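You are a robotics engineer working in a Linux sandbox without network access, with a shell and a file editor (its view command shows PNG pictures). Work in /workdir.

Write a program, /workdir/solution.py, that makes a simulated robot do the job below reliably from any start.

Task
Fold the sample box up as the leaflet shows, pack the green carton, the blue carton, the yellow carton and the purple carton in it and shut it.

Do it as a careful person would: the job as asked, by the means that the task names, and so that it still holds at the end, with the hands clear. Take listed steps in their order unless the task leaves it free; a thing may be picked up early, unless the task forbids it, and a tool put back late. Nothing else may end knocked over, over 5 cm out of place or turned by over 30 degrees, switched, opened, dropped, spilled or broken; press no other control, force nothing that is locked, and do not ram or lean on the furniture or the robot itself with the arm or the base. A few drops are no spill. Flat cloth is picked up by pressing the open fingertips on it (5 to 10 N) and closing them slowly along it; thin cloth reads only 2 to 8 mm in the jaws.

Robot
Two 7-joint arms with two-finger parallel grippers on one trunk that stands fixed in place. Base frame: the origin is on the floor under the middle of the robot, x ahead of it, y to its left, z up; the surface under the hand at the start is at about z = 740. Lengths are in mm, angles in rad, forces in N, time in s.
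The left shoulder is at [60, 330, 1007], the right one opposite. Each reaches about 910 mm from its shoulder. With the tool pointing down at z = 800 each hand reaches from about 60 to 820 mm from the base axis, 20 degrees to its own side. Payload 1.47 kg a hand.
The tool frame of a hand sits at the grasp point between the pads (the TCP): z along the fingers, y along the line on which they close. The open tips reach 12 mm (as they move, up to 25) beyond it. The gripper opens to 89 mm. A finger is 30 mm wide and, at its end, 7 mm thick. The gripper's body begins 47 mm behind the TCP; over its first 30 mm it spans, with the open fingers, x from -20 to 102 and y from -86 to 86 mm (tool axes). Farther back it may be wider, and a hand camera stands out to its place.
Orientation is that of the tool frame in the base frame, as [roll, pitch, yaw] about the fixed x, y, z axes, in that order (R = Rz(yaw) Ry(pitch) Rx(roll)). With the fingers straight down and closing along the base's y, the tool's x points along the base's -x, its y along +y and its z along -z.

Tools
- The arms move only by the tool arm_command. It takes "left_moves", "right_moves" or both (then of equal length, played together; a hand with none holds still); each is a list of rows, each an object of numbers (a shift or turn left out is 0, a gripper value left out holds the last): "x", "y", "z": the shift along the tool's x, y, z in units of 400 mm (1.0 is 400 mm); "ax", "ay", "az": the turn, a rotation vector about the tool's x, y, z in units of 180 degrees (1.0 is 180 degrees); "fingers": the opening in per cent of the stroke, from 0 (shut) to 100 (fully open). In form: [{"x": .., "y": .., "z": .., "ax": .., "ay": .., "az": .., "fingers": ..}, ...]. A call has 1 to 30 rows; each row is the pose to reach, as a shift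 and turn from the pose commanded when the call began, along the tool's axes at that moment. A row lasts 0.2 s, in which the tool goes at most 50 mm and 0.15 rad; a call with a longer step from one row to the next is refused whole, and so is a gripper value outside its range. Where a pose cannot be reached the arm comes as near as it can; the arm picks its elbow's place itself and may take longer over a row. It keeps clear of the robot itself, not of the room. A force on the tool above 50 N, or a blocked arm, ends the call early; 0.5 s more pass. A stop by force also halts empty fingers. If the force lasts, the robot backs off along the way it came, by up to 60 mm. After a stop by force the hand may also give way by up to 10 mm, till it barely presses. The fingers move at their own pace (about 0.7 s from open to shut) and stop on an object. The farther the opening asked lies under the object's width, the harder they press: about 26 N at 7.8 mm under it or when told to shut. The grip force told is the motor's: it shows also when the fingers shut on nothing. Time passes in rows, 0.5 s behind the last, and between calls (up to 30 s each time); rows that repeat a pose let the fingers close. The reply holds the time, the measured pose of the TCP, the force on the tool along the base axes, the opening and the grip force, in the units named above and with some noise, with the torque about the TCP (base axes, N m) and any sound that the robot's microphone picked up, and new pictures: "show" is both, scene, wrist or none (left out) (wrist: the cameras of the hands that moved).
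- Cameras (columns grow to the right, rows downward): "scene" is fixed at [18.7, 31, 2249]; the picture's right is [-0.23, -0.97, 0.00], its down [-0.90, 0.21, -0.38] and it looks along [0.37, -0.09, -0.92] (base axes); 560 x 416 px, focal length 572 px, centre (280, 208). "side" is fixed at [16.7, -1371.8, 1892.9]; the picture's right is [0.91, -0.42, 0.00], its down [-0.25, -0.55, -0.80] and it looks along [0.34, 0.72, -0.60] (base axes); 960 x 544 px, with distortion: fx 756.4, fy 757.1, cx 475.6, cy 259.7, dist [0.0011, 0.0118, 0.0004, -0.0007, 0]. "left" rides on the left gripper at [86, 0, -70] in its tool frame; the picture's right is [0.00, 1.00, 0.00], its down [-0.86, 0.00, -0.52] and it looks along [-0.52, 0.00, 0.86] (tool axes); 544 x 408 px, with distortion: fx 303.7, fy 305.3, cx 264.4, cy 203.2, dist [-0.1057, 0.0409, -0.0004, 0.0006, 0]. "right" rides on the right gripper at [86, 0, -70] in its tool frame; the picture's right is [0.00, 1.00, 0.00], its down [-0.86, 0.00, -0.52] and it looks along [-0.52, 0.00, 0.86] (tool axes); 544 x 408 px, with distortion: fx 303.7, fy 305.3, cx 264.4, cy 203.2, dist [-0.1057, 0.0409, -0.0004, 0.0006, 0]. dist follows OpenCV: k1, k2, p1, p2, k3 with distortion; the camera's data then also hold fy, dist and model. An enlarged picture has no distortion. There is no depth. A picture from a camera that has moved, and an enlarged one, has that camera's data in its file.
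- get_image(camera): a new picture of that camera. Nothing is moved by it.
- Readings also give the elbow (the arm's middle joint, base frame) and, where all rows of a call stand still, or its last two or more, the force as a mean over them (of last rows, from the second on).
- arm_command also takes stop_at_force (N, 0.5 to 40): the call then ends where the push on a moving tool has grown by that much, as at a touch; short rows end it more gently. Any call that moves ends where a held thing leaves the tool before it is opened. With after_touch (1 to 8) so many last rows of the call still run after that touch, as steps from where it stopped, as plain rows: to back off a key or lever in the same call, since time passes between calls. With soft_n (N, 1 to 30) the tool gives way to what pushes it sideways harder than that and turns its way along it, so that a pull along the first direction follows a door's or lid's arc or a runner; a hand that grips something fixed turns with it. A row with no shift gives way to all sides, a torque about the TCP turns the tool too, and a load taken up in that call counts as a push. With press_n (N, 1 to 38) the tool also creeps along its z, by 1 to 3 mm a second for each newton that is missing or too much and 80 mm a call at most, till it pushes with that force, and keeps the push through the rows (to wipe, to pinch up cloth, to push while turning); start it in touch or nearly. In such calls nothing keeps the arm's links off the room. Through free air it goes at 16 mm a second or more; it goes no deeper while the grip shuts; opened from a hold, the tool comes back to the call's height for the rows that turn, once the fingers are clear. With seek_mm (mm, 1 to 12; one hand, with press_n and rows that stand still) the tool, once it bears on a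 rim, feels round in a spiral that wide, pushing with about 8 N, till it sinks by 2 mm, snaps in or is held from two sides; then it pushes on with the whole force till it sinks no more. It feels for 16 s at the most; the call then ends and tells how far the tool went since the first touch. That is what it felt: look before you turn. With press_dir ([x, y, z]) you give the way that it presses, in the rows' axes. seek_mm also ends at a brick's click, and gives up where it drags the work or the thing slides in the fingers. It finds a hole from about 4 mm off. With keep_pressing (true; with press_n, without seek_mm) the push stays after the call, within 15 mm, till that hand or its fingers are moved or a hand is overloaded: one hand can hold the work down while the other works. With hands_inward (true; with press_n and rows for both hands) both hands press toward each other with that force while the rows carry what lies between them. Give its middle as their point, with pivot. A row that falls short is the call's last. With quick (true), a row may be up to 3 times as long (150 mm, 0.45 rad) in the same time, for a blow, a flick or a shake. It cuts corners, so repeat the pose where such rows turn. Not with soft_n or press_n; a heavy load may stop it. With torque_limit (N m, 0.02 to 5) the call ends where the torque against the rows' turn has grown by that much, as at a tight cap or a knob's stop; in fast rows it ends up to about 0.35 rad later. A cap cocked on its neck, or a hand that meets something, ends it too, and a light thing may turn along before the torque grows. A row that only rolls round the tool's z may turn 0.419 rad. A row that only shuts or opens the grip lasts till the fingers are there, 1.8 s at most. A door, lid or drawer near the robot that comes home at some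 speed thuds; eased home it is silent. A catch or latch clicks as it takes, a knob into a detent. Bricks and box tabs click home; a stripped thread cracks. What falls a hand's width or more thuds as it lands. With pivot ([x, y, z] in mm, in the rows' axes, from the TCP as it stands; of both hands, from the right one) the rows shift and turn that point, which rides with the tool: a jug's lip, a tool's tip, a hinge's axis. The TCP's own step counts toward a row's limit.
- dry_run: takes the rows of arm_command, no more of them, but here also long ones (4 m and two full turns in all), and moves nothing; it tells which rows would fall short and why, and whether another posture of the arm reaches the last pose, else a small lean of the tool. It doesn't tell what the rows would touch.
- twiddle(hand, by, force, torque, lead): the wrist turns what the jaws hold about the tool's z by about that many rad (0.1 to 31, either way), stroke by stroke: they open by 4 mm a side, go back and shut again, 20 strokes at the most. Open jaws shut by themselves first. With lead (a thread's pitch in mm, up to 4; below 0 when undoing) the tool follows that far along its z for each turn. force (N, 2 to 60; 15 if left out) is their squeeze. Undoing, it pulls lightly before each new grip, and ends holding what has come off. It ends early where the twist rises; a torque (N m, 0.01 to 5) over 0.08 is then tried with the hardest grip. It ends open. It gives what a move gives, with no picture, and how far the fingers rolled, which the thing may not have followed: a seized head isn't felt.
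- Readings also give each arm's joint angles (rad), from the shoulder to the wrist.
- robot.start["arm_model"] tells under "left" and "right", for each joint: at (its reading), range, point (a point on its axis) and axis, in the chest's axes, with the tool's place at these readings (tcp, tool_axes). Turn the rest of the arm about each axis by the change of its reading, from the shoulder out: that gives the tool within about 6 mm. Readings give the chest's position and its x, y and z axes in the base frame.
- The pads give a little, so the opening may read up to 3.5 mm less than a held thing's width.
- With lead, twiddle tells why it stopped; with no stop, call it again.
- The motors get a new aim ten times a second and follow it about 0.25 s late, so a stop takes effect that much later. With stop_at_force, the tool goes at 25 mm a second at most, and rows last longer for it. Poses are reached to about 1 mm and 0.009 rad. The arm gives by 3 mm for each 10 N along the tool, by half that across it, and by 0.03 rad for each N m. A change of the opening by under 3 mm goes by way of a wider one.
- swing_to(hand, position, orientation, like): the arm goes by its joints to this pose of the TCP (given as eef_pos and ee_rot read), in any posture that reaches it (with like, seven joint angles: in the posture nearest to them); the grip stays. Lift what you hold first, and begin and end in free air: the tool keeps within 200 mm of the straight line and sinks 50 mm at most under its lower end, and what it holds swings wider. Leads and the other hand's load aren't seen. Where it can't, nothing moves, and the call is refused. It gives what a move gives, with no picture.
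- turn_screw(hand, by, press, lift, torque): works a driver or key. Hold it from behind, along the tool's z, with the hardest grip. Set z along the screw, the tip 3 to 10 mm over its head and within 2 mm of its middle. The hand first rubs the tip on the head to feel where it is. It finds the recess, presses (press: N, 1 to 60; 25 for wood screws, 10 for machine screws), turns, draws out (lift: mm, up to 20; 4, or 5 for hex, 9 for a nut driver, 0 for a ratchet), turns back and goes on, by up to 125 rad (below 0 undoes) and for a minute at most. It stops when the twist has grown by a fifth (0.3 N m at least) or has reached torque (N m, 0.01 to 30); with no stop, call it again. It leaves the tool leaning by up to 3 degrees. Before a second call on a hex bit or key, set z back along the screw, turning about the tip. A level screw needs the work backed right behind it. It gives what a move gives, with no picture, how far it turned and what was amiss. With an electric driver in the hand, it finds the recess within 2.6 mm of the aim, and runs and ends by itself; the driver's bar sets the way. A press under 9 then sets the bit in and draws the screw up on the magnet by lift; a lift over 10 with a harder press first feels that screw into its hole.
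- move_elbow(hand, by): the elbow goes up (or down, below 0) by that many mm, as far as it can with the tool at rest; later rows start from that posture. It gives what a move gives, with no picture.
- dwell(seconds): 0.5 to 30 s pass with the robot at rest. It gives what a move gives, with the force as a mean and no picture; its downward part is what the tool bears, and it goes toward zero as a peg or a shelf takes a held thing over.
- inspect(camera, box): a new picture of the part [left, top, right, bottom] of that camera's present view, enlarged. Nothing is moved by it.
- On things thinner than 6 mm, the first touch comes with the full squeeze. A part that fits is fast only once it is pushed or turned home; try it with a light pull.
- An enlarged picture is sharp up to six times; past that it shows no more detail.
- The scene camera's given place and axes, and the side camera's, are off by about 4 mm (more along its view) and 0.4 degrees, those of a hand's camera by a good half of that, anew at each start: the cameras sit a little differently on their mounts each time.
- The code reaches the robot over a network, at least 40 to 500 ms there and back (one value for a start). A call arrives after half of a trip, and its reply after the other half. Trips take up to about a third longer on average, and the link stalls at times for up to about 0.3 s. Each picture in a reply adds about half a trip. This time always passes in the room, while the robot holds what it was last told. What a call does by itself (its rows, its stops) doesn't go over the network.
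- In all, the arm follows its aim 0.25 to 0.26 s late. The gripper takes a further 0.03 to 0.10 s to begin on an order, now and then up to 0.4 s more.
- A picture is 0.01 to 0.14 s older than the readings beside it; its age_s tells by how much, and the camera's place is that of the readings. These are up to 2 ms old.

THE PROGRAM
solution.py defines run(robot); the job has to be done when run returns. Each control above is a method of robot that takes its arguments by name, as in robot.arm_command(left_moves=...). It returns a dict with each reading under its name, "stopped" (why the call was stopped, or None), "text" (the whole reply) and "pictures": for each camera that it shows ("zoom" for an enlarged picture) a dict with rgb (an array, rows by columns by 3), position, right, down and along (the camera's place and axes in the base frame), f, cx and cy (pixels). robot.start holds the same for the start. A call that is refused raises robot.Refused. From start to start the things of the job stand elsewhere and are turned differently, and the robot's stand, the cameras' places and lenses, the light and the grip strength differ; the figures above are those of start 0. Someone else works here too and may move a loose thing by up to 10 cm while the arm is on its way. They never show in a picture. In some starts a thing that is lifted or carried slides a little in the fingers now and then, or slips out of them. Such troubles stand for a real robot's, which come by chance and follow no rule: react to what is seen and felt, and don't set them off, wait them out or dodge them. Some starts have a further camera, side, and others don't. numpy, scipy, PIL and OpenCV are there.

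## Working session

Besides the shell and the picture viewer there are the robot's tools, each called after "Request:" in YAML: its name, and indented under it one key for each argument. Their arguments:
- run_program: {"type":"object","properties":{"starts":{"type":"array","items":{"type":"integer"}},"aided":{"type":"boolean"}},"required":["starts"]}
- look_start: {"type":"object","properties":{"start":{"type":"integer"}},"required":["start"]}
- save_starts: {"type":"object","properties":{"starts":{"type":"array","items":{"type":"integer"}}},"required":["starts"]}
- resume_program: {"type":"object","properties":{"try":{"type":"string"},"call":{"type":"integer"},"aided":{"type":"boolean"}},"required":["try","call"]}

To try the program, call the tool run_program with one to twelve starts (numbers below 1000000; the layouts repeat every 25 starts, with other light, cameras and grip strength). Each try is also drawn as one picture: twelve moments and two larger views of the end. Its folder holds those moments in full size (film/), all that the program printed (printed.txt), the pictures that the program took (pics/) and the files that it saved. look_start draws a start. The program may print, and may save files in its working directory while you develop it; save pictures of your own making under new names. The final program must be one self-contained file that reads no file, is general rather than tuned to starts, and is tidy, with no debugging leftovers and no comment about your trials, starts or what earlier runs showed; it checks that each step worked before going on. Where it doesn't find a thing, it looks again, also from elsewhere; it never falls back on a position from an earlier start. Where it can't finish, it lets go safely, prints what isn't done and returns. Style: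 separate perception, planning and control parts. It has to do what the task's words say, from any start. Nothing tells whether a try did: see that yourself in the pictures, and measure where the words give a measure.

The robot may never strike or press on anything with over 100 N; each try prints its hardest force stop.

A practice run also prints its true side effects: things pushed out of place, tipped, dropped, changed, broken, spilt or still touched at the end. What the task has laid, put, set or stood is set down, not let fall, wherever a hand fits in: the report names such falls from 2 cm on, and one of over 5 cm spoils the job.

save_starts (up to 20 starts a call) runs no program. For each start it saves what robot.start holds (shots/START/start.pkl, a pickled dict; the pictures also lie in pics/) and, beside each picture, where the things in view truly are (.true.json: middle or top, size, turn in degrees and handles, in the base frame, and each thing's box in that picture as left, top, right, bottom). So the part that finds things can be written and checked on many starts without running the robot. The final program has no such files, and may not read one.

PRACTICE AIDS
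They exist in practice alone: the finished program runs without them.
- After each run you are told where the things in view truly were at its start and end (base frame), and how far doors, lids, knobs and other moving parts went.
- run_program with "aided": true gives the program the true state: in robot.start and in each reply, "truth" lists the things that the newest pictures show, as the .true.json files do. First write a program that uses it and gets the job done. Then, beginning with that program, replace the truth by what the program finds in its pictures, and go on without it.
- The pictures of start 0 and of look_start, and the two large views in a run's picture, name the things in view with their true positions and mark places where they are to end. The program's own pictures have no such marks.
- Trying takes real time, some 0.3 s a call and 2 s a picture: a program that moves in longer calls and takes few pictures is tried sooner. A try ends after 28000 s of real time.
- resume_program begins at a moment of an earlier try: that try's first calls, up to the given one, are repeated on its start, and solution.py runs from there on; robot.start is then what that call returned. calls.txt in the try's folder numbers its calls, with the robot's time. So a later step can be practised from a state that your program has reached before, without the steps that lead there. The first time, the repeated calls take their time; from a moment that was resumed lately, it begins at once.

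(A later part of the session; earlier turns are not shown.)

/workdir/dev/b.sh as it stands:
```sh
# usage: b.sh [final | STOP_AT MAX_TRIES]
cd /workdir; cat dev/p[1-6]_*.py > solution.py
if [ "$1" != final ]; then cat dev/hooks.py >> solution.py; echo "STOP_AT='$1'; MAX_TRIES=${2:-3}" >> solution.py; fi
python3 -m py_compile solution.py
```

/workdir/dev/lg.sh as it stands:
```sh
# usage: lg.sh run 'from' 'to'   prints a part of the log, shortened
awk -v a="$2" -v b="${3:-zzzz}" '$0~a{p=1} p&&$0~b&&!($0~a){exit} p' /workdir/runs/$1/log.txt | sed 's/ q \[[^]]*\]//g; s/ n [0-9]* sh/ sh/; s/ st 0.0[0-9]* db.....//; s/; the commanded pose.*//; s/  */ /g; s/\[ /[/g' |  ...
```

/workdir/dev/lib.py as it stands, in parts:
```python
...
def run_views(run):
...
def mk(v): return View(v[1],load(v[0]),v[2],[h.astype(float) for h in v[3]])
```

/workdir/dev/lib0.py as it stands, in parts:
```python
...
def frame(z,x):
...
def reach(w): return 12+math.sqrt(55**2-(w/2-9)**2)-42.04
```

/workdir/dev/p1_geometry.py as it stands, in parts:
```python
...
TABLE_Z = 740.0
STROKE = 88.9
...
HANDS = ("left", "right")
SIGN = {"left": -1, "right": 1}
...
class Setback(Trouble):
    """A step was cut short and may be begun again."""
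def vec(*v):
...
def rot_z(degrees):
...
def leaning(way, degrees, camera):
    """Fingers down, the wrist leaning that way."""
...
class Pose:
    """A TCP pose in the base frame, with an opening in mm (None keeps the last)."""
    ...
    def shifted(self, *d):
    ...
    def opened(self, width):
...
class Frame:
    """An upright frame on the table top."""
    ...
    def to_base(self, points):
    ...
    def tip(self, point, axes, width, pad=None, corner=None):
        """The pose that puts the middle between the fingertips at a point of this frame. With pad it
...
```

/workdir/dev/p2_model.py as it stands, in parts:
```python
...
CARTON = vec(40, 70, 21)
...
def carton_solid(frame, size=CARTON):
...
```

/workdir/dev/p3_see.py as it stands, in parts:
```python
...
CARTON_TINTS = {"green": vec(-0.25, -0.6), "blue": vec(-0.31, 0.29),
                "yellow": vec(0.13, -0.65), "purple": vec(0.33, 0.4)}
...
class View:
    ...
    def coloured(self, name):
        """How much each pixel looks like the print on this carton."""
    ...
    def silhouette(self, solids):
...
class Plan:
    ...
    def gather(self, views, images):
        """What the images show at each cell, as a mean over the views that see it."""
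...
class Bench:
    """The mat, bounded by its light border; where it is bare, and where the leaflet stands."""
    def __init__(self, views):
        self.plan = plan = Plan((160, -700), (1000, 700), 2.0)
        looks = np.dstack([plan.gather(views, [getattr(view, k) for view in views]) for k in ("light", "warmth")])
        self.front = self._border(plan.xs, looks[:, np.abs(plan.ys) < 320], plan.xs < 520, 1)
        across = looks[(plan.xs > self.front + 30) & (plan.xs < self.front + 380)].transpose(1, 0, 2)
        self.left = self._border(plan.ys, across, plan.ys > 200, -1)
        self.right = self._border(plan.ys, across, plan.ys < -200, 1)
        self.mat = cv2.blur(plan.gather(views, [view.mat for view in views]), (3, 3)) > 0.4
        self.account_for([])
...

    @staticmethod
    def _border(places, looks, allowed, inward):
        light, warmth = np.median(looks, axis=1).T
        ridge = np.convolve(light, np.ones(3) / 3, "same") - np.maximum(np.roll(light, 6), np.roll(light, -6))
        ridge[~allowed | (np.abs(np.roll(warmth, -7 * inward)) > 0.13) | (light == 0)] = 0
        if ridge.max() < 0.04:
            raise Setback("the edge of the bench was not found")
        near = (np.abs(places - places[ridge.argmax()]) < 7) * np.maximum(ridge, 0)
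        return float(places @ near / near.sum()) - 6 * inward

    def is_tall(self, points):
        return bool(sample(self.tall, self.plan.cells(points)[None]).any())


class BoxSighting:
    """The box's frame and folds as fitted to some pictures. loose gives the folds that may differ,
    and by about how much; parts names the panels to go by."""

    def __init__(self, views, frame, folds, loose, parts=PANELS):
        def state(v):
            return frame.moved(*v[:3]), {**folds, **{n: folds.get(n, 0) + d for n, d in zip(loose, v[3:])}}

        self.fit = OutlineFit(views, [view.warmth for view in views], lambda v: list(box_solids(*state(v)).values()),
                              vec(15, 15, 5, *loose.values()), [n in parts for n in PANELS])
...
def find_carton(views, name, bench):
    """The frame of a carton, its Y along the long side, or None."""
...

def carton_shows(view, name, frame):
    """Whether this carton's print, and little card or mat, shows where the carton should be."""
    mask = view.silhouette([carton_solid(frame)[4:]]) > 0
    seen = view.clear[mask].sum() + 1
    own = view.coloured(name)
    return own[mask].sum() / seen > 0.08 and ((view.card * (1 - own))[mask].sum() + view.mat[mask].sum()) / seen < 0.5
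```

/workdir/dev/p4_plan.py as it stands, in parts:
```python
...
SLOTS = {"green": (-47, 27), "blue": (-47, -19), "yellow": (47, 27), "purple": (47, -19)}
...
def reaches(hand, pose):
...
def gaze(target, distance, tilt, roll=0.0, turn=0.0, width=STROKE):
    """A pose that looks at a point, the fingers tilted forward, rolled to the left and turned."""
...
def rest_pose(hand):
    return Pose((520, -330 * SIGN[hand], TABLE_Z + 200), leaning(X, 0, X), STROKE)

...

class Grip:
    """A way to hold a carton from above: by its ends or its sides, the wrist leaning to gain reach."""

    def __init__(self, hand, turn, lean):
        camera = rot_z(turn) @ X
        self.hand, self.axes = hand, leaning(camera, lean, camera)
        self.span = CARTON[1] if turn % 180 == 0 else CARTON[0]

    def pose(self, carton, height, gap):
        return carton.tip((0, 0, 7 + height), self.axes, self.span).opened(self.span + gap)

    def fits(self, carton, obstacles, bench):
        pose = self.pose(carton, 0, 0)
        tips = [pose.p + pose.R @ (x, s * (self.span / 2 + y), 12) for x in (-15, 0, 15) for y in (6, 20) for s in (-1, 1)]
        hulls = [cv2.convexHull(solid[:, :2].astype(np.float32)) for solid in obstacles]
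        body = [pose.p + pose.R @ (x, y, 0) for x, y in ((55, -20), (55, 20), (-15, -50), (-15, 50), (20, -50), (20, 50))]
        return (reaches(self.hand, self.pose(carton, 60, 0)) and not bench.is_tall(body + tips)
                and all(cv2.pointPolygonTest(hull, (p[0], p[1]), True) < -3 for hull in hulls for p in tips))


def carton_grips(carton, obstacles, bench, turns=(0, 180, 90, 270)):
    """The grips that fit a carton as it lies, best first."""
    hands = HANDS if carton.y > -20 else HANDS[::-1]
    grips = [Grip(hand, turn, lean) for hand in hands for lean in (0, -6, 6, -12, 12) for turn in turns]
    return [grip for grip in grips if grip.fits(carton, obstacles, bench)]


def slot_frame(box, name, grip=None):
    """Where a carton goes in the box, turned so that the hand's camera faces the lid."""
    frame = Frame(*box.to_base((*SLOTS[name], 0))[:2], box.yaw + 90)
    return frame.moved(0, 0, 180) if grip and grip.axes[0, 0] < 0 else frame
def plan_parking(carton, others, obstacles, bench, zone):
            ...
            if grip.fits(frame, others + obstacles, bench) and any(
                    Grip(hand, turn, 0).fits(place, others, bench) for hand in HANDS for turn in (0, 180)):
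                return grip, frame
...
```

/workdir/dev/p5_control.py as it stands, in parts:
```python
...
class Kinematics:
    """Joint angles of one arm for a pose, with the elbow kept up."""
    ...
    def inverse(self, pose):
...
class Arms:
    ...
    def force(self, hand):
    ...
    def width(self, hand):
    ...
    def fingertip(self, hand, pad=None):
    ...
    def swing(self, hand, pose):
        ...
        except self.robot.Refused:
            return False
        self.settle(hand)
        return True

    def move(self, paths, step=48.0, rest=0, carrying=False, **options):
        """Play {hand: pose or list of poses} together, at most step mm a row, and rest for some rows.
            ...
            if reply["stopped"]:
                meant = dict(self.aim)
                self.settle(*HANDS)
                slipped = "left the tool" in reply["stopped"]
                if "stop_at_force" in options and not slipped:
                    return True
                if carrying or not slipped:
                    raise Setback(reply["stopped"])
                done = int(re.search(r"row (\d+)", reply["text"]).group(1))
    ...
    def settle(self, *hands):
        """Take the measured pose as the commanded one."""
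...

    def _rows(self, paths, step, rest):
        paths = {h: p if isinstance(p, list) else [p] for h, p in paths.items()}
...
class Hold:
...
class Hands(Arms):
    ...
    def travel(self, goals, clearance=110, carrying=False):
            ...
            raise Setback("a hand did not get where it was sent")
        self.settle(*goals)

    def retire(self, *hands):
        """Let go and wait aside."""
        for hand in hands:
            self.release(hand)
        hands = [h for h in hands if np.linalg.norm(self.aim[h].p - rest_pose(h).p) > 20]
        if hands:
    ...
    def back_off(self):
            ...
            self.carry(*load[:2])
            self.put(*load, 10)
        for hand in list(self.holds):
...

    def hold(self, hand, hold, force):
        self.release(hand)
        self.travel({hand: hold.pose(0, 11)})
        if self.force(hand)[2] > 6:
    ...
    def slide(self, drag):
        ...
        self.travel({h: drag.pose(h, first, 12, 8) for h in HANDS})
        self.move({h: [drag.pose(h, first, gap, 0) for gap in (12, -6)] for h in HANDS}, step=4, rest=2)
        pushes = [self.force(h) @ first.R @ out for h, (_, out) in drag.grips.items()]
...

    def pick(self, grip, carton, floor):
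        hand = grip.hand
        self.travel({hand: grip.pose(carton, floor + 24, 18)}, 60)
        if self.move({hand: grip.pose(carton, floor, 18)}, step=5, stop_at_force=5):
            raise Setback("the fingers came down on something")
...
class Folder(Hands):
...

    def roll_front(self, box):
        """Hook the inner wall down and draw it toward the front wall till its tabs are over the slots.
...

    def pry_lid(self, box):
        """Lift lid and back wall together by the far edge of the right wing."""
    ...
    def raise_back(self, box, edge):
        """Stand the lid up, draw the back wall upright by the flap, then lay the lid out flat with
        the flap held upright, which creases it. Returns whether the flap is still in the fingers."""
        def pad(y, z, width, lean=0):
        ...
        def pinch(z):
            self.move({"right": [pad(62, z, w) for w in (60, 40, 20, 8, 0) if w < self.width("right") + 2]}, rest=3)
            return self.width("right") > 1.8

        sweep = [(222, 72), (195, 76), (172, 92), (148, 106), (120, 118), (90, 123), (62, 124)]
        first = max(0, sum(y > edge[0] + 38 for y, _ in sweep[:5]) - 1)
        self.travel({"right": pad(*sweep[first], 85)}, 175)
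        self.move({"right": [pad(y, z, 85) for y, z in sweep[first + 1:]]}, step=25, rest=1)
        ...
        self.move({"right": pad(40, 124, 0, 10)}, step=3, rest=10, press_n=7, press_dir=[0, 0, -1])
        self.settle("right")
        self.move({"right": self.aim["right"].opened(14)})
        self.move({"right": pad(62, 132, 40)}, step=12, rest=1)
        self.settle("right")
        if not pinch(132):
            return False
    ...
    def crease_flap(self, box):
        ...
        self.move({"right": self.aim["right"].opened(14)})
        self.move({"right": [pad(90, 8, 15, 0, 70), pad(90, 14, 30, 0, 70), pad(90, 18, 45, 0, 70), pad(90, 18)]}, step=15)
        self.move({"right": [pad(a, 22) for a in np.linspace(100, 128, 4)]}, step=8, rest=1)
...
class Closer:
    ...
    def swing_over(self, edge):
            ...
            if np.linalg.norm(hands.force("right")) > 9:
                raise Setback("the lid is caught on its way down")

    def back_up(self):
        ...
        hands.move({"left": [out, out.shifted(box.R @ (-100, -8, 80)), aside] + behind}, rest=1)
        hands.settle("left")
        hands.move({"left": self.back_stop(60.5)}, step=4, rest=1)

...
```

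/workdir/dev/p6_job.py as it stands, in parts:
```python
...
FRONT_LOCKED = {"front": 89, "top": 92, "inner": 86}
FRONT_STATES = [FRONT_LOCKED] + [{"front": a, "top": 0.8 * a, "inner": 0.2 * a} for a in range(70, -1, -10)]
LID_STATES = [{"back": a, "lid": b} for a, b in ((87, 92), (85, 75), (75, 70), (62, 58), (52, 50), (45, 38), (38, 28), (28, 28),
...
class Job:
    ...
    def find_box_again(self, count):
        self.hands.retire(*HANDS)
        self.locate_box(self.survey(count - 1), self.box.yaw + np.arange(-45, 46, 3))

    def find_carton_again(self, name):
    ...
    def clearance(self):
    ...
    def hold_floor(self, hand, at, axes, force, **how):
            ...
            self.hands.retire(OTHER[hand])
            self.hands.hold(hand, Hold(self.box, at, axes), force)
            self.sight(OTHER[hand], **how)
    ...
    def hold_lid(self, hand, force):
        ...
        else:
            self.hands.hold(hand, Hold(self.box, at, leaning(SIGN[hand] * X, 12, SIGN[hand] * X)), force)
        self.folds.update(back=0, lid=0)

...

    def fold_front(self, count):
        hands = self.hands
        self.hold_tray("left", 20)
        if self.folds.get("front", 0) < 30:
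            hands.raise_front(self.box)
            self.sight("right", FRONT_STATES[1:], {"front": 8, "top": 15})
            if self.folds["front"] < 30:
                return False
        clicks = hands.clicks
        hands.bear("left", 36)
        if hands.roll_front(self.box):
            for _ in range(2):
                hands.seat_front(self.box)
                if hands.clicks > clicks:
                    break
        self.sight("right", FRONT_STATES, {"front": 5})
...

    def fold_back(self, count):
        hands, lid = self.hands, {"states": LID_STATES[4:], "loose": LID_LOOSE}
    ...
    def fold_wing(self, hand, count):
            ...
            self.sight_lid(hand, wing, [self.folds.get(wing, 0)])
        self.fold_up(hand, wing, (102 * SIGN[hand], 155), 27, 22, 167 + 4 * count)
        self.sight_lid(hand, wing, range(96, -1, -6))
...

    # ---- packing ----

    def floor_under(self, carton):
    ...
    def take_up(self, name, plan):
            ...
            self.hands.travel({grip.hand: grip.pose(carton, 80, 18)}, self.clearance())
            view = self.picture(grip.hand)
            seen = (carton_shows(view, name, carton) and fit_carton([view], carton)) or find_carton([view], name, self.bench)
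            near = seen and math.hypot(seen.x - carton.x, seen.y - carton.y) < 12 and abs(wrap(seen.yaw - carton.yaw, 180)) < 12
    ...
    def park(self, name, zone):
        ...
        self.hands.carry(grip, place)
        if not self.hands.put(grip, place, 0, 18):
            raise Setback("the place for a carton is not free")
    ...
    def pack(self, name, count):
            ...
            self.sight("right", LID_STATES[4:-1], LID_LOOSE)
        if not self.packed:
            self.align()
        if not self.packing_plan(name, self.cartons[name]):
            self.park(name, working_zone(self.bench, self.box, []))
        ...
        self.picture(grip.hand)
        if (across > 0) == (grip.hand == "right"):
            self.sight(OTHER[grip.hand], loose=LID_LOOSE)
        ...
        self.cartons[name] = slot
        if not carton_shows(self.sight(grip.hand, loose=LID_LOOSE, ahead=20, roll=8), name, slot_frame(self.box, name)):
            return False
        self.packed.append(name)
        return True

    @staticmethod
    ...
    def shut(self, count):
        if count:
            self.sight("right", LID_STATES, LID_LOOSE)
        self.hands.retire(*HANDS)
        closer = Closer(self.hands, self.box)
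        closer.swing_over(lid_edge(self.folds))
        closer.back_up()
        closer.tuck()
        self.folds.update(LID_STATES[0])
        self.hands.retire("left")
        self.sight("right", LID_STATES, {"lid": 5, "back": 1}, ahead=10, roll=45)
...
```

```bash
cd /workdir; mkdir -p dev/old46; cp dev/p[1-6]_*.py dev/old46/; python3 - <<'E'
import re
def sub(f,a,b,n=1):
    s=open(f).read(); assert s.count(a)>=1,(f,a); assert n!=1 or s.count(a)==1,(f,a,s.count(a)); open(f,'w').write(s.replace(a,b))
f='dev/p3_see.py'
sub(f,'''        looks = np.dstack([plan.gather(views, [getattr(view, k) for view in views]) for k in ("light", "warmth")])
        self.front = self._border(plan.xs, looks[:, np.abs(plan.ys) < 320], plan.xs < 520, 1)
        across = looks[(plan.xs > self.front + 30) & (plan.xs < self.front + 380)].transpose(1, 0, 2)
        self.left = self._border(plan.ys, across, plan.ys > 200, -1)
        self.right = self._border(plan.ys, across, plan.ys < -200, 1)
''','''        looks = np.dstack([plan.gather(views, [getattr(view, k) for view in views]) for k in ("light", "warmth")])
        self.front = self._front_edge(plan.xs, *np.median(looks[:, np.abs(plan.ys) < 320], axis=1).T)
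        across = np.median(looks[(plan.xs > self.front + 30) & (plan.xs < self.front + 380)], axis=0)
        self.left, self.right = (s * self._side_edge(s * plan.ys[::s], *across[::s].T) for s in (1, -1))
''')
s=open(f).read(); a=s.index('    @staticmethod\n    def _border'); b=s.index('    def is_tall')
s=s[:a]+'''    @staticmethod
    def _front_edge(xs, light, warmth):
        """The near side of the light line that has the mat behind it."""
        ridge = np.convolve(light, np.ones(3) / 3, "same") - np.maximum(np.roll(light, 6), np.roll(light, -6))
        ridge[(xs > 520) | (np.abs(np.roll(warmth, -7)) > 0.13) | (light == 0)] = 0
        if ridge.max() < 0.04:
            raise Setback("the front edge of the bench was not found")
        near = (np.abs(xs - xs[ridge.argmax()]) < 7) * np.maximum(ridge, 0)
        return float(xs @ near / near.sum()) - 6

    @staticmethod
    def _side_edge(ys, light, warmth):
        """The outermost step from the mat to slightly warmer ground; ys grow outward."""
        warmth = np.convolve(warmth, np.ones(5) / 5, "same")
        inside, outside = np.abs(np.roll(warmth, 6)), np.roll(warmth, -6)
        step = np.minimum(outside - inside, 0.25)
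        step[(ys < 250) | (ys > 620) | (inside > 0.13) | (outside > 0.55) | (np.roll(light, 8) == 0)] = 0
        if step.max() < 0.08:
            raise Setback("a side of the bench was not found")
        found = ys[step > 0.6 * step.max()]
        return float(found[found > found[-1] - 30].mean()) + 2

'''+s[b:]
open(f,'w').write(s)
E
cat > /tmp/t3.py <<'E'
exec(open('/workdir/dev/lib.py').read())
import os
runs=sorted(os.path.basename(p) for p in glob.glob('/workdir/runs/04[56]_*'))
for run in runs:
    rec,V,T=run_views(run); ns=sorted(V)[:4]; views=[mk(V[n]) for n in ns]
    b=Bench(views); o=[]
    for r in rec:
        if r[0]=='shows':
            view=mk(V[r[1]]); name=r[2]; frame=Frame(*r[3]); t=T[r[1]].get(name+' carton')
            there=t and np.hypot(t['centre'][0]-frame.x,t['centre'][1]-frame.y)<15
            mask = view.silhouette([carton_solid(frame)[4:]]) > 0; seen = view.clear[mask].sum() + 1; own = view.coloured(name)
            oth=sum(view.coloured(k) for k in CARTON_TINTS if k!=name)
            o.append('%s%s %.2f/%.2f/%.2f'%(name[0],'' if there else '(NO)',own[mask].sum()/seen,((view.card*(1-own))[mask].sum()+view.mat[mask].sum())/seen,oth[mask].sum()/seen))
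    print(run,'%.0f %.0f %.0f'%(b.front,b.left,b.right),' '.join(o))
E
python3 /tmp/t3.py
```

```text
045_start0 349 340 -478 g 0.37/0.16/0.00 g 0.25/0.04/0.02 b 0.20/0.10/0.00 b 0.31/0.10/0.00 y 0.37/0.14/0.00 y 0.28/0.13/0.00 p 0.24/0.15/0.00 p 0.27/0.07/0.00
045_start15 399 332 -472 
045_start21 201 438 -369 g 0.37/0.12/0.00 g 0.35/0.12/0.04 b 0.15/0.20/0.00 b 0.35/0.12/0.00 y 0.31/0.15/0.00 y 0.43/0.13/0.00 p 0.25/0.13/0.00 p 0.36/0.04/0.00
046_start1 351 432 -372 y 0.33/0.22/0.00
046_start10 350 438 -374 g 0.32/0.11/0.00 p 0.14/0.19/0.00 g 0.37/0.09/0.00 g 0.06/0.16/0.04
046_start11 300 440 -373 
046_start15 399 333 -472 b 0.21/0.21/0.00 g 0.27/0.10/0.00 g(NO) 0.00/1.00/0.00 g 0.23/0.12/0.00 g 0.15/0.09/0.02 b 0.10/0.23/0.00 b 0.24/0.28/0.00 y 0.36/0.15/0.00 y 0.27/0.31/0.00 p 0.30/0.16/0.00 p 0.29/0.20/0.00 p 0.28/0.15/0.00
046_start2 252 387 -421 
046_start3 301 442 -371 y 0.46/0.14/0.00 g 0.28/0.11/0.00 g 0.27/0.07/0.02 b 0.30/0.10/0.00 b 0.24/0.14/0.00 y 0.34/0.17/0.00 y 0.37/0.17/0.00 p 0.31/0.19/0.00 p(NO) 0.17/0.74/0.00 p 0.29/0.19/0.00 p(NO) 0.00/1.00/0.00 p 0.31/0.22/0.00 p 0.35/0.05/0.00
046_start4 252 439 -372 g 0.30/0.25/0.00 y 0.38/0.16/0.00 g 0.15/0.10/0.00 g 0.32/0.12/0.04 b 0.26/0.14/0.00 b 0.30/0.15/0.00 y 0.38/0.14/0.00 y 0.38/0.19/0.00 p 0.29/0.16/0.00 p 0.32/0.13/0.00
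046_start5 401 440 -371 b 0.28/0.19/0.00 p 0.42/0.21/0.00 g 0.38/0.05/0.00 g 0.25/0.07/0.03 b 0.07/0.17/0.00 b 0.24/0.19/0.00 y 0.30/0.16/0.00 y 0.18/0.26/0.00 p 0.32/0.21/0.00 p 0.32/0.07/0.00
046_start6 300 440 -374 p 0.29/0.17/0.00 g 0.28/0.30/0.00 b 0.37/0.33/0.00
046_start7 401 438 -373 g 0.34/0.08/0.00 y 0.39/0.15/0.00 p 0.39/0.06/0.00 g 0.26/0.11/0.00 g 0.29/0.09/0.04 b 0.37/0.07/0.00 b 0.32/0.06/0.00 y 0.35/0.16/0.00 y 0.22/0.38/0.00 p 0.32/0.09/0.00 p 0.33/0.11/0.00
046_start8 301 487 -322 y 0.30/0.32/0.00 p 0.26/0.17/0.00 g 0.28/0.13/0.00 g 0.17/0.14/0.02 b 0.31/0.10/0.00 b 0.26/0.24/0.00 y 0.31/0.24/0.00 y 0.22/0.27/0.00 p 0.26/0.27/0.00 p 0.31/0.10/0.00
046_start9 254 435 -372 b 0.33/0.07/0.00 y 0.36/0.16/0.00 p 0.32/0.10/0.00 g 0.37/0.08/0.00 g 0.32/0.05/0.03 b 0.33/0.09/0.00 b 0.31/0.12/0.00 y 0.31/0.19/0.00 y 0.34/0.21/0.00 p 0.19/0.14/0.00 p 0.26/0.08/0.00
```

```bash
cd /workdir; cat > dev/ed.py <<'E'
def sub(f,a,b,n=1):
    f='/workdir/dev/'+f; s=open(f).read(); assert s.count(a)==n,(f,a,s.count(a)); open(f,'w').write(s.replace(a,b))
def between(f,a,b,new):
    f='/workdir/dev/'+f; s=open(f).read(); assert s.count(a)==1,(f,a,s.count(a)); i=s.index(a); j=s.index(b,i+len(a)) if b else len(s); open(f,'w').write(s[:i]+new+s[j:])
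P1,P2,P3,P4,P5,P6='p1_geometry.py','p2_model.py','p3_see.py','p4_plan.py','p5_control.py','p6_job.py'
E
python3 - <<'E'
exec(open('/workdir/dev/ed.py').read())
between(P3,'def carton_shows',None,'''def carton_shows(view, name, frame):
    """Whether little card, mat or other print shows where this carton's top should be."""
    mask = view.silhouette([carton_solid(frame)[4:]]) > 0
    foreign = view.card * (1 - view.coloured(name)) + view.mat \\
        + 2 * sum(view.coloured(other) for other in CARTON_TINTS if other != name)
    return foreign[mask].sum() < 0.55 * view.clear[mask].sum()
''')
# grips with a gap
between(P4,'class Grip:','def slot_frame','''class Grip:
    """A way to hold a carton from above: by its ends or its sides, the wrist leaning to gain reach.
    The fingers come down open by gap more than the carton needs."""

    def __init__(self, hand, turn, lean=0, gap=18):
        camera = rot_z(turn) @ X
        self.hand, self.axes, self.gap = hand, leaning(camera, lean, camera), gap
        self.span = CARTON[1] if turn % 180 == 0 else CARTON[0]

    def pose(self, carton, height, gap):
        return carton.tip((0, 0, 7 + height), self.axes, self.span).opened(self.span + gap)

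    def fits(self, carton, obstacles, bench):
        pose, half = self.pose(carton, 0, 0), (self.span + self.gap) / 2
        tips = [pose.p + pose.R @ (x, s * (half + y), 12) for x in (-15, 0, 15) for y in (0, 11) for s in (-1, 1)]
        hulls = [cv2.convexHull(solid[:, :2].astype(np.float32)) for solid in obstacles]
        body = [pose.p + pose.R @ (x, y, 0) for x, y in ((55, -20), (55, 20), (-15, -50), (-15, 50), (20, -50), (20, 50))]
        return (reaches(self.hand, self.pose(carton, 60, 0)) and not bench.is_tall(body + tips)
                and all(cv2.pointPolygonTest(hull, (p[0], p[1]), True) < -3 for hull in hulls for p in tips))


def carton_grips(carton, obstacles, bench, turns=(0, 180, 90, 270)):
    """The grips that fit a carton as it lies, best first."""
    hands = HANDS if carton.y > -20 else HANDS[::-1]
    grips = [Grip(hand, turn, lean, gap) for gap in (18, 8) for hand in hands for lean in (0, -6, 6, -12, 12)
             for turn in turns]
    return [grip for grip in grips if grip.fits(carton, obstacles, bench)]


''')
sub(P4,'Grip(hand, turn, 0).fits','Grip(hand, turn).fits')

# pose bookkeeping
sub(P5,'''            return False
        self.settle(hand)
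        return True
''','''            return False
        self.aim[hand] = pose.opened(None)
        self.trim(hand)
        return True
''')
sub(P5,'''                meant = dict(self.aim)
                self.settle(*HANDS)
                slipped = "left the tool" in reply["stopped"]
                if "stop_at_force" in options and not slipped:
                    return True
                if carrying or not slipped:
''','''                if "as much as was asked" in reply["stopped"]:
                    self.trim(*rows)
                    return True
                meant = dict(self.aim)
                self.settle(*HANDS)
                if carrying or "left the tool" not in reply["stopped"]:
''')
sub(P5,'''    def _rows(self''','''    def trim(self, *hands):
        """Correct the aim of a hand at rest by its readings; a turn within the arm's accuracy is ignored."""
        for hand in hands:
            pose, aim = self.pose(hand), self.aim[hand]
            astray = Rotation.from_matrix(pose.R @ aim.R.T).magnitude() > 0.011
            self.aim[hand] = Pose(pose.p, pose.R if astray else aim.R)

    def _rows(self''')
sub(P5,'        self.settle(*goals)\n','        self.trim(*goals)\n')
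between(P5,'        hands = [h for h in hands if np.linalg.norm(self.aim[h].p - rest_pose','        for hand in hands:\n            if abs','''        out = [h for h in hands if np.linalg.norm(self.aim[h].p - rest_pose(h).p) > 20]
        if out:
            self.move({h: self.route(h, rest_pose(h), 175) for h in out})
''')
sub(P5,'''        self.settle("right")
        self.move({"right": self.aim["right"].opened(14)})
        self.move({"right": pad(62, 132, 40)}, step=12, rest=1)
        self.settle("right")
''','''        self.trim("right")
        self.move({"right": self.aim["right"].opened(14)})
        self.move({"right": pad(62, 132, 40)}, step=12, rest=1)
        self.trim("right")
''')
sub(P5,'        hands.settle("left")\n','        hands.trim("left")\n')
# drag
between(P5,'        self.move({h: [drag.pose(h, first, gap, 0)','    def pick','''        self.move({h: [drag.pose(h, first, gap, -0.7) for gap in (12, -7)] for h in HANDS}, step=4, rest=2)
        pushes = [self.force(h) @ first.R @ out for h, (_, out) in drag.grips.items()]
        if min(pushes) < 4:
            raise Setback("the box is not between the hands")
        self.move({h: [drag.pose(h, frame, -7, 0.5) for frame in drag.frames] for h in HANDS}, step=25)
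        self.move({h: [drag.pose(h, last, 1, 0.5), drag.pose(h, last, 10, 1)] for h in HANDS}, step=25)

''')
sub(P5,'grip.pose(carton, floor + 24, 18)','grip.pose(carton, floor + 24, grip.gap)')
sub(P5,'grip.pose(carton, floor, 18)','grip.pose(carton, floor, grip.gap)')
sub(P5,'self.put(*load, 10)','self.put(*load, load[0].gap)')
sub(P5,'''    def hold(self, hand, hold, force):
        self.release(hand)
        self.travel({hand: hold.pose(0, 11)})''','''    def hold(self, hand, hold, force, clearance):
        self.release(hand)
        self.travel({hand: hold.pose(0, 11)}, clearance)''')
# front
between(P5,'    def roll_front','    def pry_lid','''    def roll_front(self, box, curled):
        """Hook the inner wall down, draw it toward the front wall and push its tabs into the slots.
        A wall that is curled from an earlier go is stood up first. Returns whether the walls met."""
        def pad(y, z, width=50, lean=28):
            return box.tip((50, y, z), leaning(-Y, lean, -X), width, Y)

        if curled:
            way = ((-78, 52, 38), (-50, 51, 38), (-28.5, 49, 38), (-28, 39, 36, 20), (-27, 29, 37, 8), (-27, 20, 41, -2))
        else:
            way = ((-100, 62), (-75, 66), (-56, 66), (-40, 60), (-29, 50), (-24, 38, 46, 22), (-24, 29, 44, 10),
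                   (-26, 20, 44, -2))
        self.travel({"right": pad(*way[0])})
        self.move({"right": [pad(*p) for p in way[1:] + ((-30, 11, 42, -15), (-35, 5, 38, -15))]}, step=5, rest=2)
        for y, z in ((-58, 9), (-62, 10), (-66, 11), (-70, 12), (-73, 13), (-76, 14)):
            self.move({"right": pad(y, z, 0, -15)}, step=5, rest=2)
            if self.width("right") < 15:
                break
        clicks, met = self.clicks, self.width("right") < 20
        for z in range(9, -8, -4) if met else ():
            self.move({"right": pad(-56, z, 0, 0)}, step=4, rest=2)
            if self.clicks > clicks or self.force("right")[2] > 36 or self.fingertip("right")[2] < TABLE_Z + 4.5:
                break
        self.move({"right": self.aim["right"].opened(self.width("right") + 12)})
        self.move({"right": [pad(-45, z, 22 if met else 44, 0) for z in (10, 70)]}, step=15)
        return met

    def seat_front(self, box):
        """Press the top of the front wall square."""
        def tips(z):
            return box.tip((50, -54, z), leaning(X, 0, -X), 0)

        self.travel({"right": tips(46)}, 60)
        for z in (35, 31, 28):
            self.move({"right": tips(z)}, step=3, rest=2)
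        self.move({"right": tips(50)}, step=8)

''')
sub(P5,'''rest=1)
        return self.width("right") > 1.8

    def crease_flap(self, box):
        """Let go of the upright flap and tip it over a little further."""''','''rest=1)
        held = self.width("right") > 1.8
        self.move({"right": self.aim["right"].opened(14)})
        return held

    def crease_flap(self, box):
        """Tip the flap, which stands between the fingers, over a little further."""''')
sub(P5,'''        self.move({"right": self.aim["right"].opened(14)})
        self.move({"right": [pad(90, 8''','''        self.move({"right": [pad(90, 8''')
sub(P5,'''the flap held upright, which creases it. Returns whether the flap is still in the fingers."""''','''the flap held upright, which creases it. Returns whether the flap stayed between the fingers."""''')
sub(P5,'''> 9:
                raise Setback("the lid is caught''','''> 9:
                hands.move({"right": [over(e) for e in (50, 65, 80)] + [over(80).shifted(0, 0, 45)]}, step=12)
                raise Setback("the lid is caught''')

sub(P6,'''        self.locate_box(self.survey(count - 1), self.box.yaw + np.arange(-45, 46, 3))
''','''        views = self.survey(count - 1)
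        for name in set(SLOTS) - set(self.packed):
            self.cartons[name] = find_carton(views, name, self.bench) or self.cartons[name]
        self.locate_box(views, self.box.yaw + np.arange(-90, 91, 3))
''')
sub(P6,'Hold(self.box, at, axes), force)','Hold(self.box, at, axes), force, self.clearance())')
sub(P6,'''            self.hands.hold(hand, Hold(self.box, at, leaning(SIGN[hand] * X, 12, SIGN[hand] * X)), force)
''','''            axes = leaning(SIGN[hand] * X, 12, SIGN[hand] * X)
            self.hands.hold(hand, Hold(self.box, at, axes), force, self.clearance())
''')
between(P6,'    def fold_front','    def fold_back','''    def fold_front(self, count):
        hands = self.hands
        self.hold_tray("left", 20)
        hands.bear("left", 35)
        if self.folds.get("front", 0) < 30:
            hands.raise_front(self.box)
            self.sight("right", FRONT_STATES[1:], {"front": 8, "top": 15})
            if self.folds["front"] < 30:
                return False
        if hands.roll_front(self.box, self.folds["inner"] > 30):
            hands.seat_front(self.box)
        self.sight("right", FRONT_STATES, {"front": 5})
        return self.folds["front"] > 80

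''')
sub(P6,'''FRONT_STATES = [FRONT_LOCKED] + [{"front": a, "top": 0.8 * a, "inner": 0.2 * a} for a in range(70, -1, -10)]''',
'''FRONT_STATES = [FRONT_LOCKED] + [{"front": a, "top": 0.8 * a, "inner": b} for b in (2, 60) for a in range(70, -1, -10)]''')
sub(P6,'167 + 4 * count','178')
sub(P6,'''        self.picture(grip.hand)
        if (across''','''        if (across''')
sub(P6,'''        if not self.packed:
            self.align()
''','''        if self.floor_under(self.cartons[name]):
            if self.in_its_place(name, "right"):
                return True
            self.cartons[name] = self.find_carton_again(name)
        if not self.packed:
            self.align()
''')
sub(P6,'''        if not carton_shows(self.sight(grip.hand, loose=LID_LOOSE, ahead=20, roll=8), name, slot_frame(self.box, name)):
            return False
        self.packed.append(name)
        return True
''','''        return self.in_its_place(name, grip.hand)

    def in_its_place(self, name, hand):
        view = self.sight(hand, loose=LID_LOOSE, ahead=20, roll=8)
        if carton_shows(view, name, slot_frame(self.box, name)):
            self.packed.append(name)
        return name in self.packed
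''')
sub(P6,'self.hands.put(grip, place, 0, 18)','self.hands.put(grip, place, 0, grip.gap)')
sub(P6,'''            self.sight("right", LID_STATES, LID_LOOSE)
        self.hands.retire(*HANDS)
''','''            self.sight("right", LID_STATES, LID_LOOSE)
            if self.folds["back"] + self.folds["lid"] < 75:
                self.align()
                for hand in HANDS[::-1]:
                    self.fold_wing(hand, count)
                self.let_lid_rise()
        self.hands.retire(*HANDS)
''')
sub(P6,'''            hands.retire(*HANDS)
            self.sight("right", LID_STATES[4:-1], LID_LOOSE)
''','''            self.let_lid_rise()
''')
sub(P6,'''    # ---- packing ----
''','''    def let_lid_rise(self):
        self.hands.retire(*HANDS)
        self.sight("right", LID_STATES[4:-1], LID_LOOSE)

    # ---- packing ----
''')
E
grep -n "settle" dev/p5_control.py dev/p6_job.py; sh dev/b.sh; W=200 sh dev/lg.sh 046_start3 'STEP pack green' 'STEP pack blue'
```

```text
dev/p5_control.py:110:                self.settle(*HANDS)
dev/p5_control.py:121:                        self.settle(hand)
dev/p5_control.py:126:    def settle(self, *hands):
 175 429 STEP pack green 0
 176 431 . retire/release R tip [52.1 136.7 17.4] F [-0.4 -0.6 -0.5] w 0.1
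 177 436 . pack/retire L tip [-349.1 103.8 187.1] F [0. 0. -0.2] w 88.5 R tip [309. 122.5 187.1] F [-1.3 0.4 -0.4] w 89.1
 178 438 . retire/swing swing_to R tip [308.3 123.3 188.1] F [-0.4 -0.2 0.5] w 89.1
 179 441 . sight/travel R tip [65.9 25.1 247.6] F [-0.4 0.3 0.4] w 89.1
 180 441 SEE ok at 405 -20 -90.9 moved [-1. -1.8 0.6] err [1.2 -1.5 0.3] sh 0.90 bw=12/12 lid=14/15
 181 445 . take_up/retire R tip [309.9 120.8 189.1] F [-0.3 0.3 -0.2] w 89.1
 182 448 . retire/swing swing_to R tip [307.4 120.9 188. ] F [0.5 -0.6 -0.5] w 89.1
 183 450 . take_up/travel L tip [-327.5 66.4 93. ] F [1.2 0.8 -0.1] w 88.5
 184 450 SHOWS green True ('475 306 1', array([1.1, 1.6, -0.7]), (750.0, 0))
 184 450 PICK green left 70.0 ('473 303 2', array([-0.8, -1.4, -0.1]), (750.0, 0))
 185 452 . pick/travel L tip [-324.1 62.8 37.8] F [-0.2 -0.1 0.3] w 88.5
 186 454 . _pick/pick L tip [-323.3 63.5 13.5] F [-0.3 0.1 0.6] w 88.5
 187 456 . _pick/pick L tip [-323.3 63.5 7.3] F [-0.1 -0.3 0. ] w 69.8
 188 457 . _pick/pick L tip [-324. 63.2 51.7] F [1.3 -0.5 -1.3] w 69.8
 189 459 . carry/travel L tip [-209.3 -0.3 52.4] F [0.6 0.2 -0.8] w 69.8
 191 461 . sight/travel R tip [67.3 23.7 245.5] F [0. -0.5 0.4] w 89.1
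 192 461 SEE ok at 405 -20 -90.9 moved [0.3 -0.1 -0. ] err [1.3 -1.1 0.2] sh 0.91 bw=12/12 lid=14/? lw=96/92
 193 464 . pack/retire R tip [308.5 121.3 188.8] F [0. -0.4 -0.3] w 89.1
 194 466 . carry/travel L tip [-46.7 26.2 51.5] F [-0.3 -0.1 -0.3] w 69.8
 195 469 . pack/put L tip [-47.9 27.6 10.2] F [0.8 0.2 -0.2] w 69.8
 196 470 . pack/put L tip [-48. 27.5 12.3] F [-0.9 0.1 0.1] w 76.6
 197 471 . pack/put L tip [-47.8 27.2 58.6] F [0.5 -0.3 0.4] w 76.6
 198 474 . sight/travel L tip [-35.4 3. 253.3] F [0. -0.2 1. ] w 88.9
 199 474 SEE ok at 404 -19 -91.1 moved [-0.4 0.9 -0.2] err [0.4 -1.5 -0.1] sh 1.00 bw=13/? lid=14/?
 199 474 SHOWS green True ('432 27 -1', array([-1.6, 0.3, -0.1]), (753.0, 0))
```

```bash
cd /workdir; grep -B1 "swing_to" runs/046_start3/log.txt | grep -v '^--' | sed 's/F \[[^]]*\]//g; s/  */ /g' | cut -c1-170 | head -30; for r in runs/046_*; do echo $r $(grep -c swing_to $r/log.txt); done
```

```text
 0 0 STEP take_stock 0
 1 4 . take_stock/swing swing_to L tip [383.9 329.6 348.7] w 88.8 q [-0.8 -0. 0. ]
 2 8 . take_stock/swing swing_to R tip [ 383.6 -329.7 348.4] w 88.7 q [-0.8 0. 0. ]
 177 436 . pack/retire L tip [-349.1 103.8 187.1] w 88.5 q [ 0. -0.2 0. ] R tip [309. 122.5 187.1] w 89.1 q [0. 1.9 0. ]
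 178 438 . retire/swing swing_to R tip [308.3 123.3 188.1] w 89.1 q [-0. 1.9 0. ]
 181 445 . take_up/retire R tip [309.9 120.8 189.1] w 89.1 q [0. 1.8 0. ]
 182 448 . retire/swing swing_to R tip [307.4 120.9 188. ] w 89.1 q [0. 1.7 0. ]
 244 556 . back_off/retire R tip [306.8 123.9 189.7] w 88.5 q [0.5 1.6 0.4]
 245 556 REFUSED swing_to it found no way there; nothing moved
 255 571 . back_off/retire R tip [307.6 121.8 188.8] w 88.9 q [0.4 1.6 0.4]
 256 573 . retire/swing swing_to R tip [307.3 121.3 187.3] w 88.9 q [-0. 0.2 0. ]
 302 667 . shut/retire R tip [307.1 130.1 189.5] w 88.5 q [-0. -1.1 0. ]
 303 669 . retire/swing swing_to R tip [307.1 129.8 187.6] w 88.5 q [-0. -1.1 0. ]
runs/046_start1 5
runs/046_start10 3
runs/046_start11 3
runs/046_start15 5
runs/046_start2 2
runs/046_start3 7
runs/046_start4 5
runs/046_start5 6
runs/046_start6 6
runs/046_start7 8
runs/046_start8 4
runs/046_start9 4
```

```bash
cd /workdir; cat > /tmp/t4.py <<'E'
exec(open('/workdir/dev/lib.py').read())
np.set_printoptions(precision=2)
st=pickle.load(open('/workdir/shots/0/start.pkl','rb'))
K={h:Kinematics(st['arm_model'][h],vec(*st['chest position']),np.array(st['chest axes'])) for h in HANDS}
print(K['left'].range.T)
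for x,l in ((520,0),(490,20),(500,25),(480,30)):
    print(x,l,[K[h].inverse(Pose((x,-330*SIGN[h],940),leaning(X,l,X))) for h in HANDS])
for fr in (200,300,400):
    box=Frame(fr+np.interp(fr,(250,400),(121,85)),-20,-90); c=Closer(None,box); t=box.to_base((0,47,0))
    print(fr,'stop',K['left'].inverse(c.front_stop(-70)),'back',K['left'].inverse(c.back_stop(60)),'\n  gaze',K['right'].inverse(gaze(t,360,np.interp(t[0],(350,550),(10,22)),15)),'hold',K['left'].inverse(Hold(box,(-35,0),leaning(-X,22,Y)).pose(0)))
E
python3 /tmp/t4.py; grep -h "q \[" runs/04[56]_*/log.txt | grep -o "[LR] tip[^q]*q \[[^]]*\]" | sed 's/ tip.*q//; s/[][]/ /g' | awk '{a=($3<0?-$3:$3); b=($4<0?-$4:$4); n++; if(a>1.5)m++; if(b>2.6)k++} END{print n,m,k}'
```

```text
[[-3.05 -2.02 -3.05 -0.05 -3.05 -1.66 -3.05]
 [ 3.05  2.06  3.05  3.16  3.05  3.11  3.05]]
520 0 [array([ 0.  , -0.  , -0.  ,  2.12,  0.  ,  1.02, -0.  ]), array([-0.  , -0.  , -0.  ,  2.12, -0.  ,  1.02,  0.  ])]
490 20 [array([ 0.  ,  0.18,  0.  ,  1.87, -0.  ,  1.44, -0.  ]), array([-0.  ,  0.18,  0.  ,  1.87, -0.  ,  1.44,  0.  ])]
500 25 [array([ 0.  ,  0.29,  0.  ,  1.73, -0.  ,  1.56, -0.  ]), array([-0.  ,  0.29,  0.  ,  1.73, -0.  ,  1.56,  0.  ])]
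480 30 [array([ 0.  ,  0.3 , -0.  ,  1.73, -0.  ,  1.64, -0.  ]), array([-0.  ,  0.3 , -0.  ,  1.73, -0.  ,  1.64,  0.  ])]
200 stop [ 1.19  0.08  0.    2.55  2.68 -0.04  1.59] back [ 0.8   0.34  0.    2.29  1.28  0.37 -0.39] 
  gaze [ 0.62 -0.53  0.    2.54  0.13  0.82  0.58] hold [ 0.89  0.15  0.    2.6   1.22  0.25 -0.28]
300 stop [1.04 0.15 0.   2.53 1.88 0.05 2.27] back [ 0.65  0.49 -0.    2.06  1.04  0.48 -0.27] 
  gaze [ 0.56 -0.37  0.    2.46  0.1   0.68  0.53] hold [ 0.69  0.29  0.    2.39  0.97  0.36 -0.21]
400 stop [ 0.86  0.24 -0.    2.43  1.49  0.13  2.49] back [ 0.55  0.65  0.    1.79  0.88  0.59 -0.17] 
  gaze [ 0.51 -0.24  0.    2.37  0.07  0.56  0.51] hold [ 0.57  0.43  0.    2.16  0.8   0.46 -0.14]
3131 505 38
```

```bash
cd /workdir; python3 - <<'E'
exec(open('/workdir/dev/ed.py').read())
sub(P4,'Pose((520, -330 * SIGN[hand], TABLE_Z + 200), leaning(X, 0, X), STROKE)','Pose((490, -330 * SIGN[hand], TABLE_Z + 200), leaning(X, 20, X), STROKE)')
E
sh dev/b.sh; python3 /tmp/t3.py 2>&1 | head -2 | cut -c1-100
```

```text
045_start0 349 340 -478 g 0.37/0.16/0.00 g 0.25/0.04/0.02 b 0.20/0.10/0.00 b 0.31/0.10/0.00 y 0.37/0
045_start15 399 332 -472 
```

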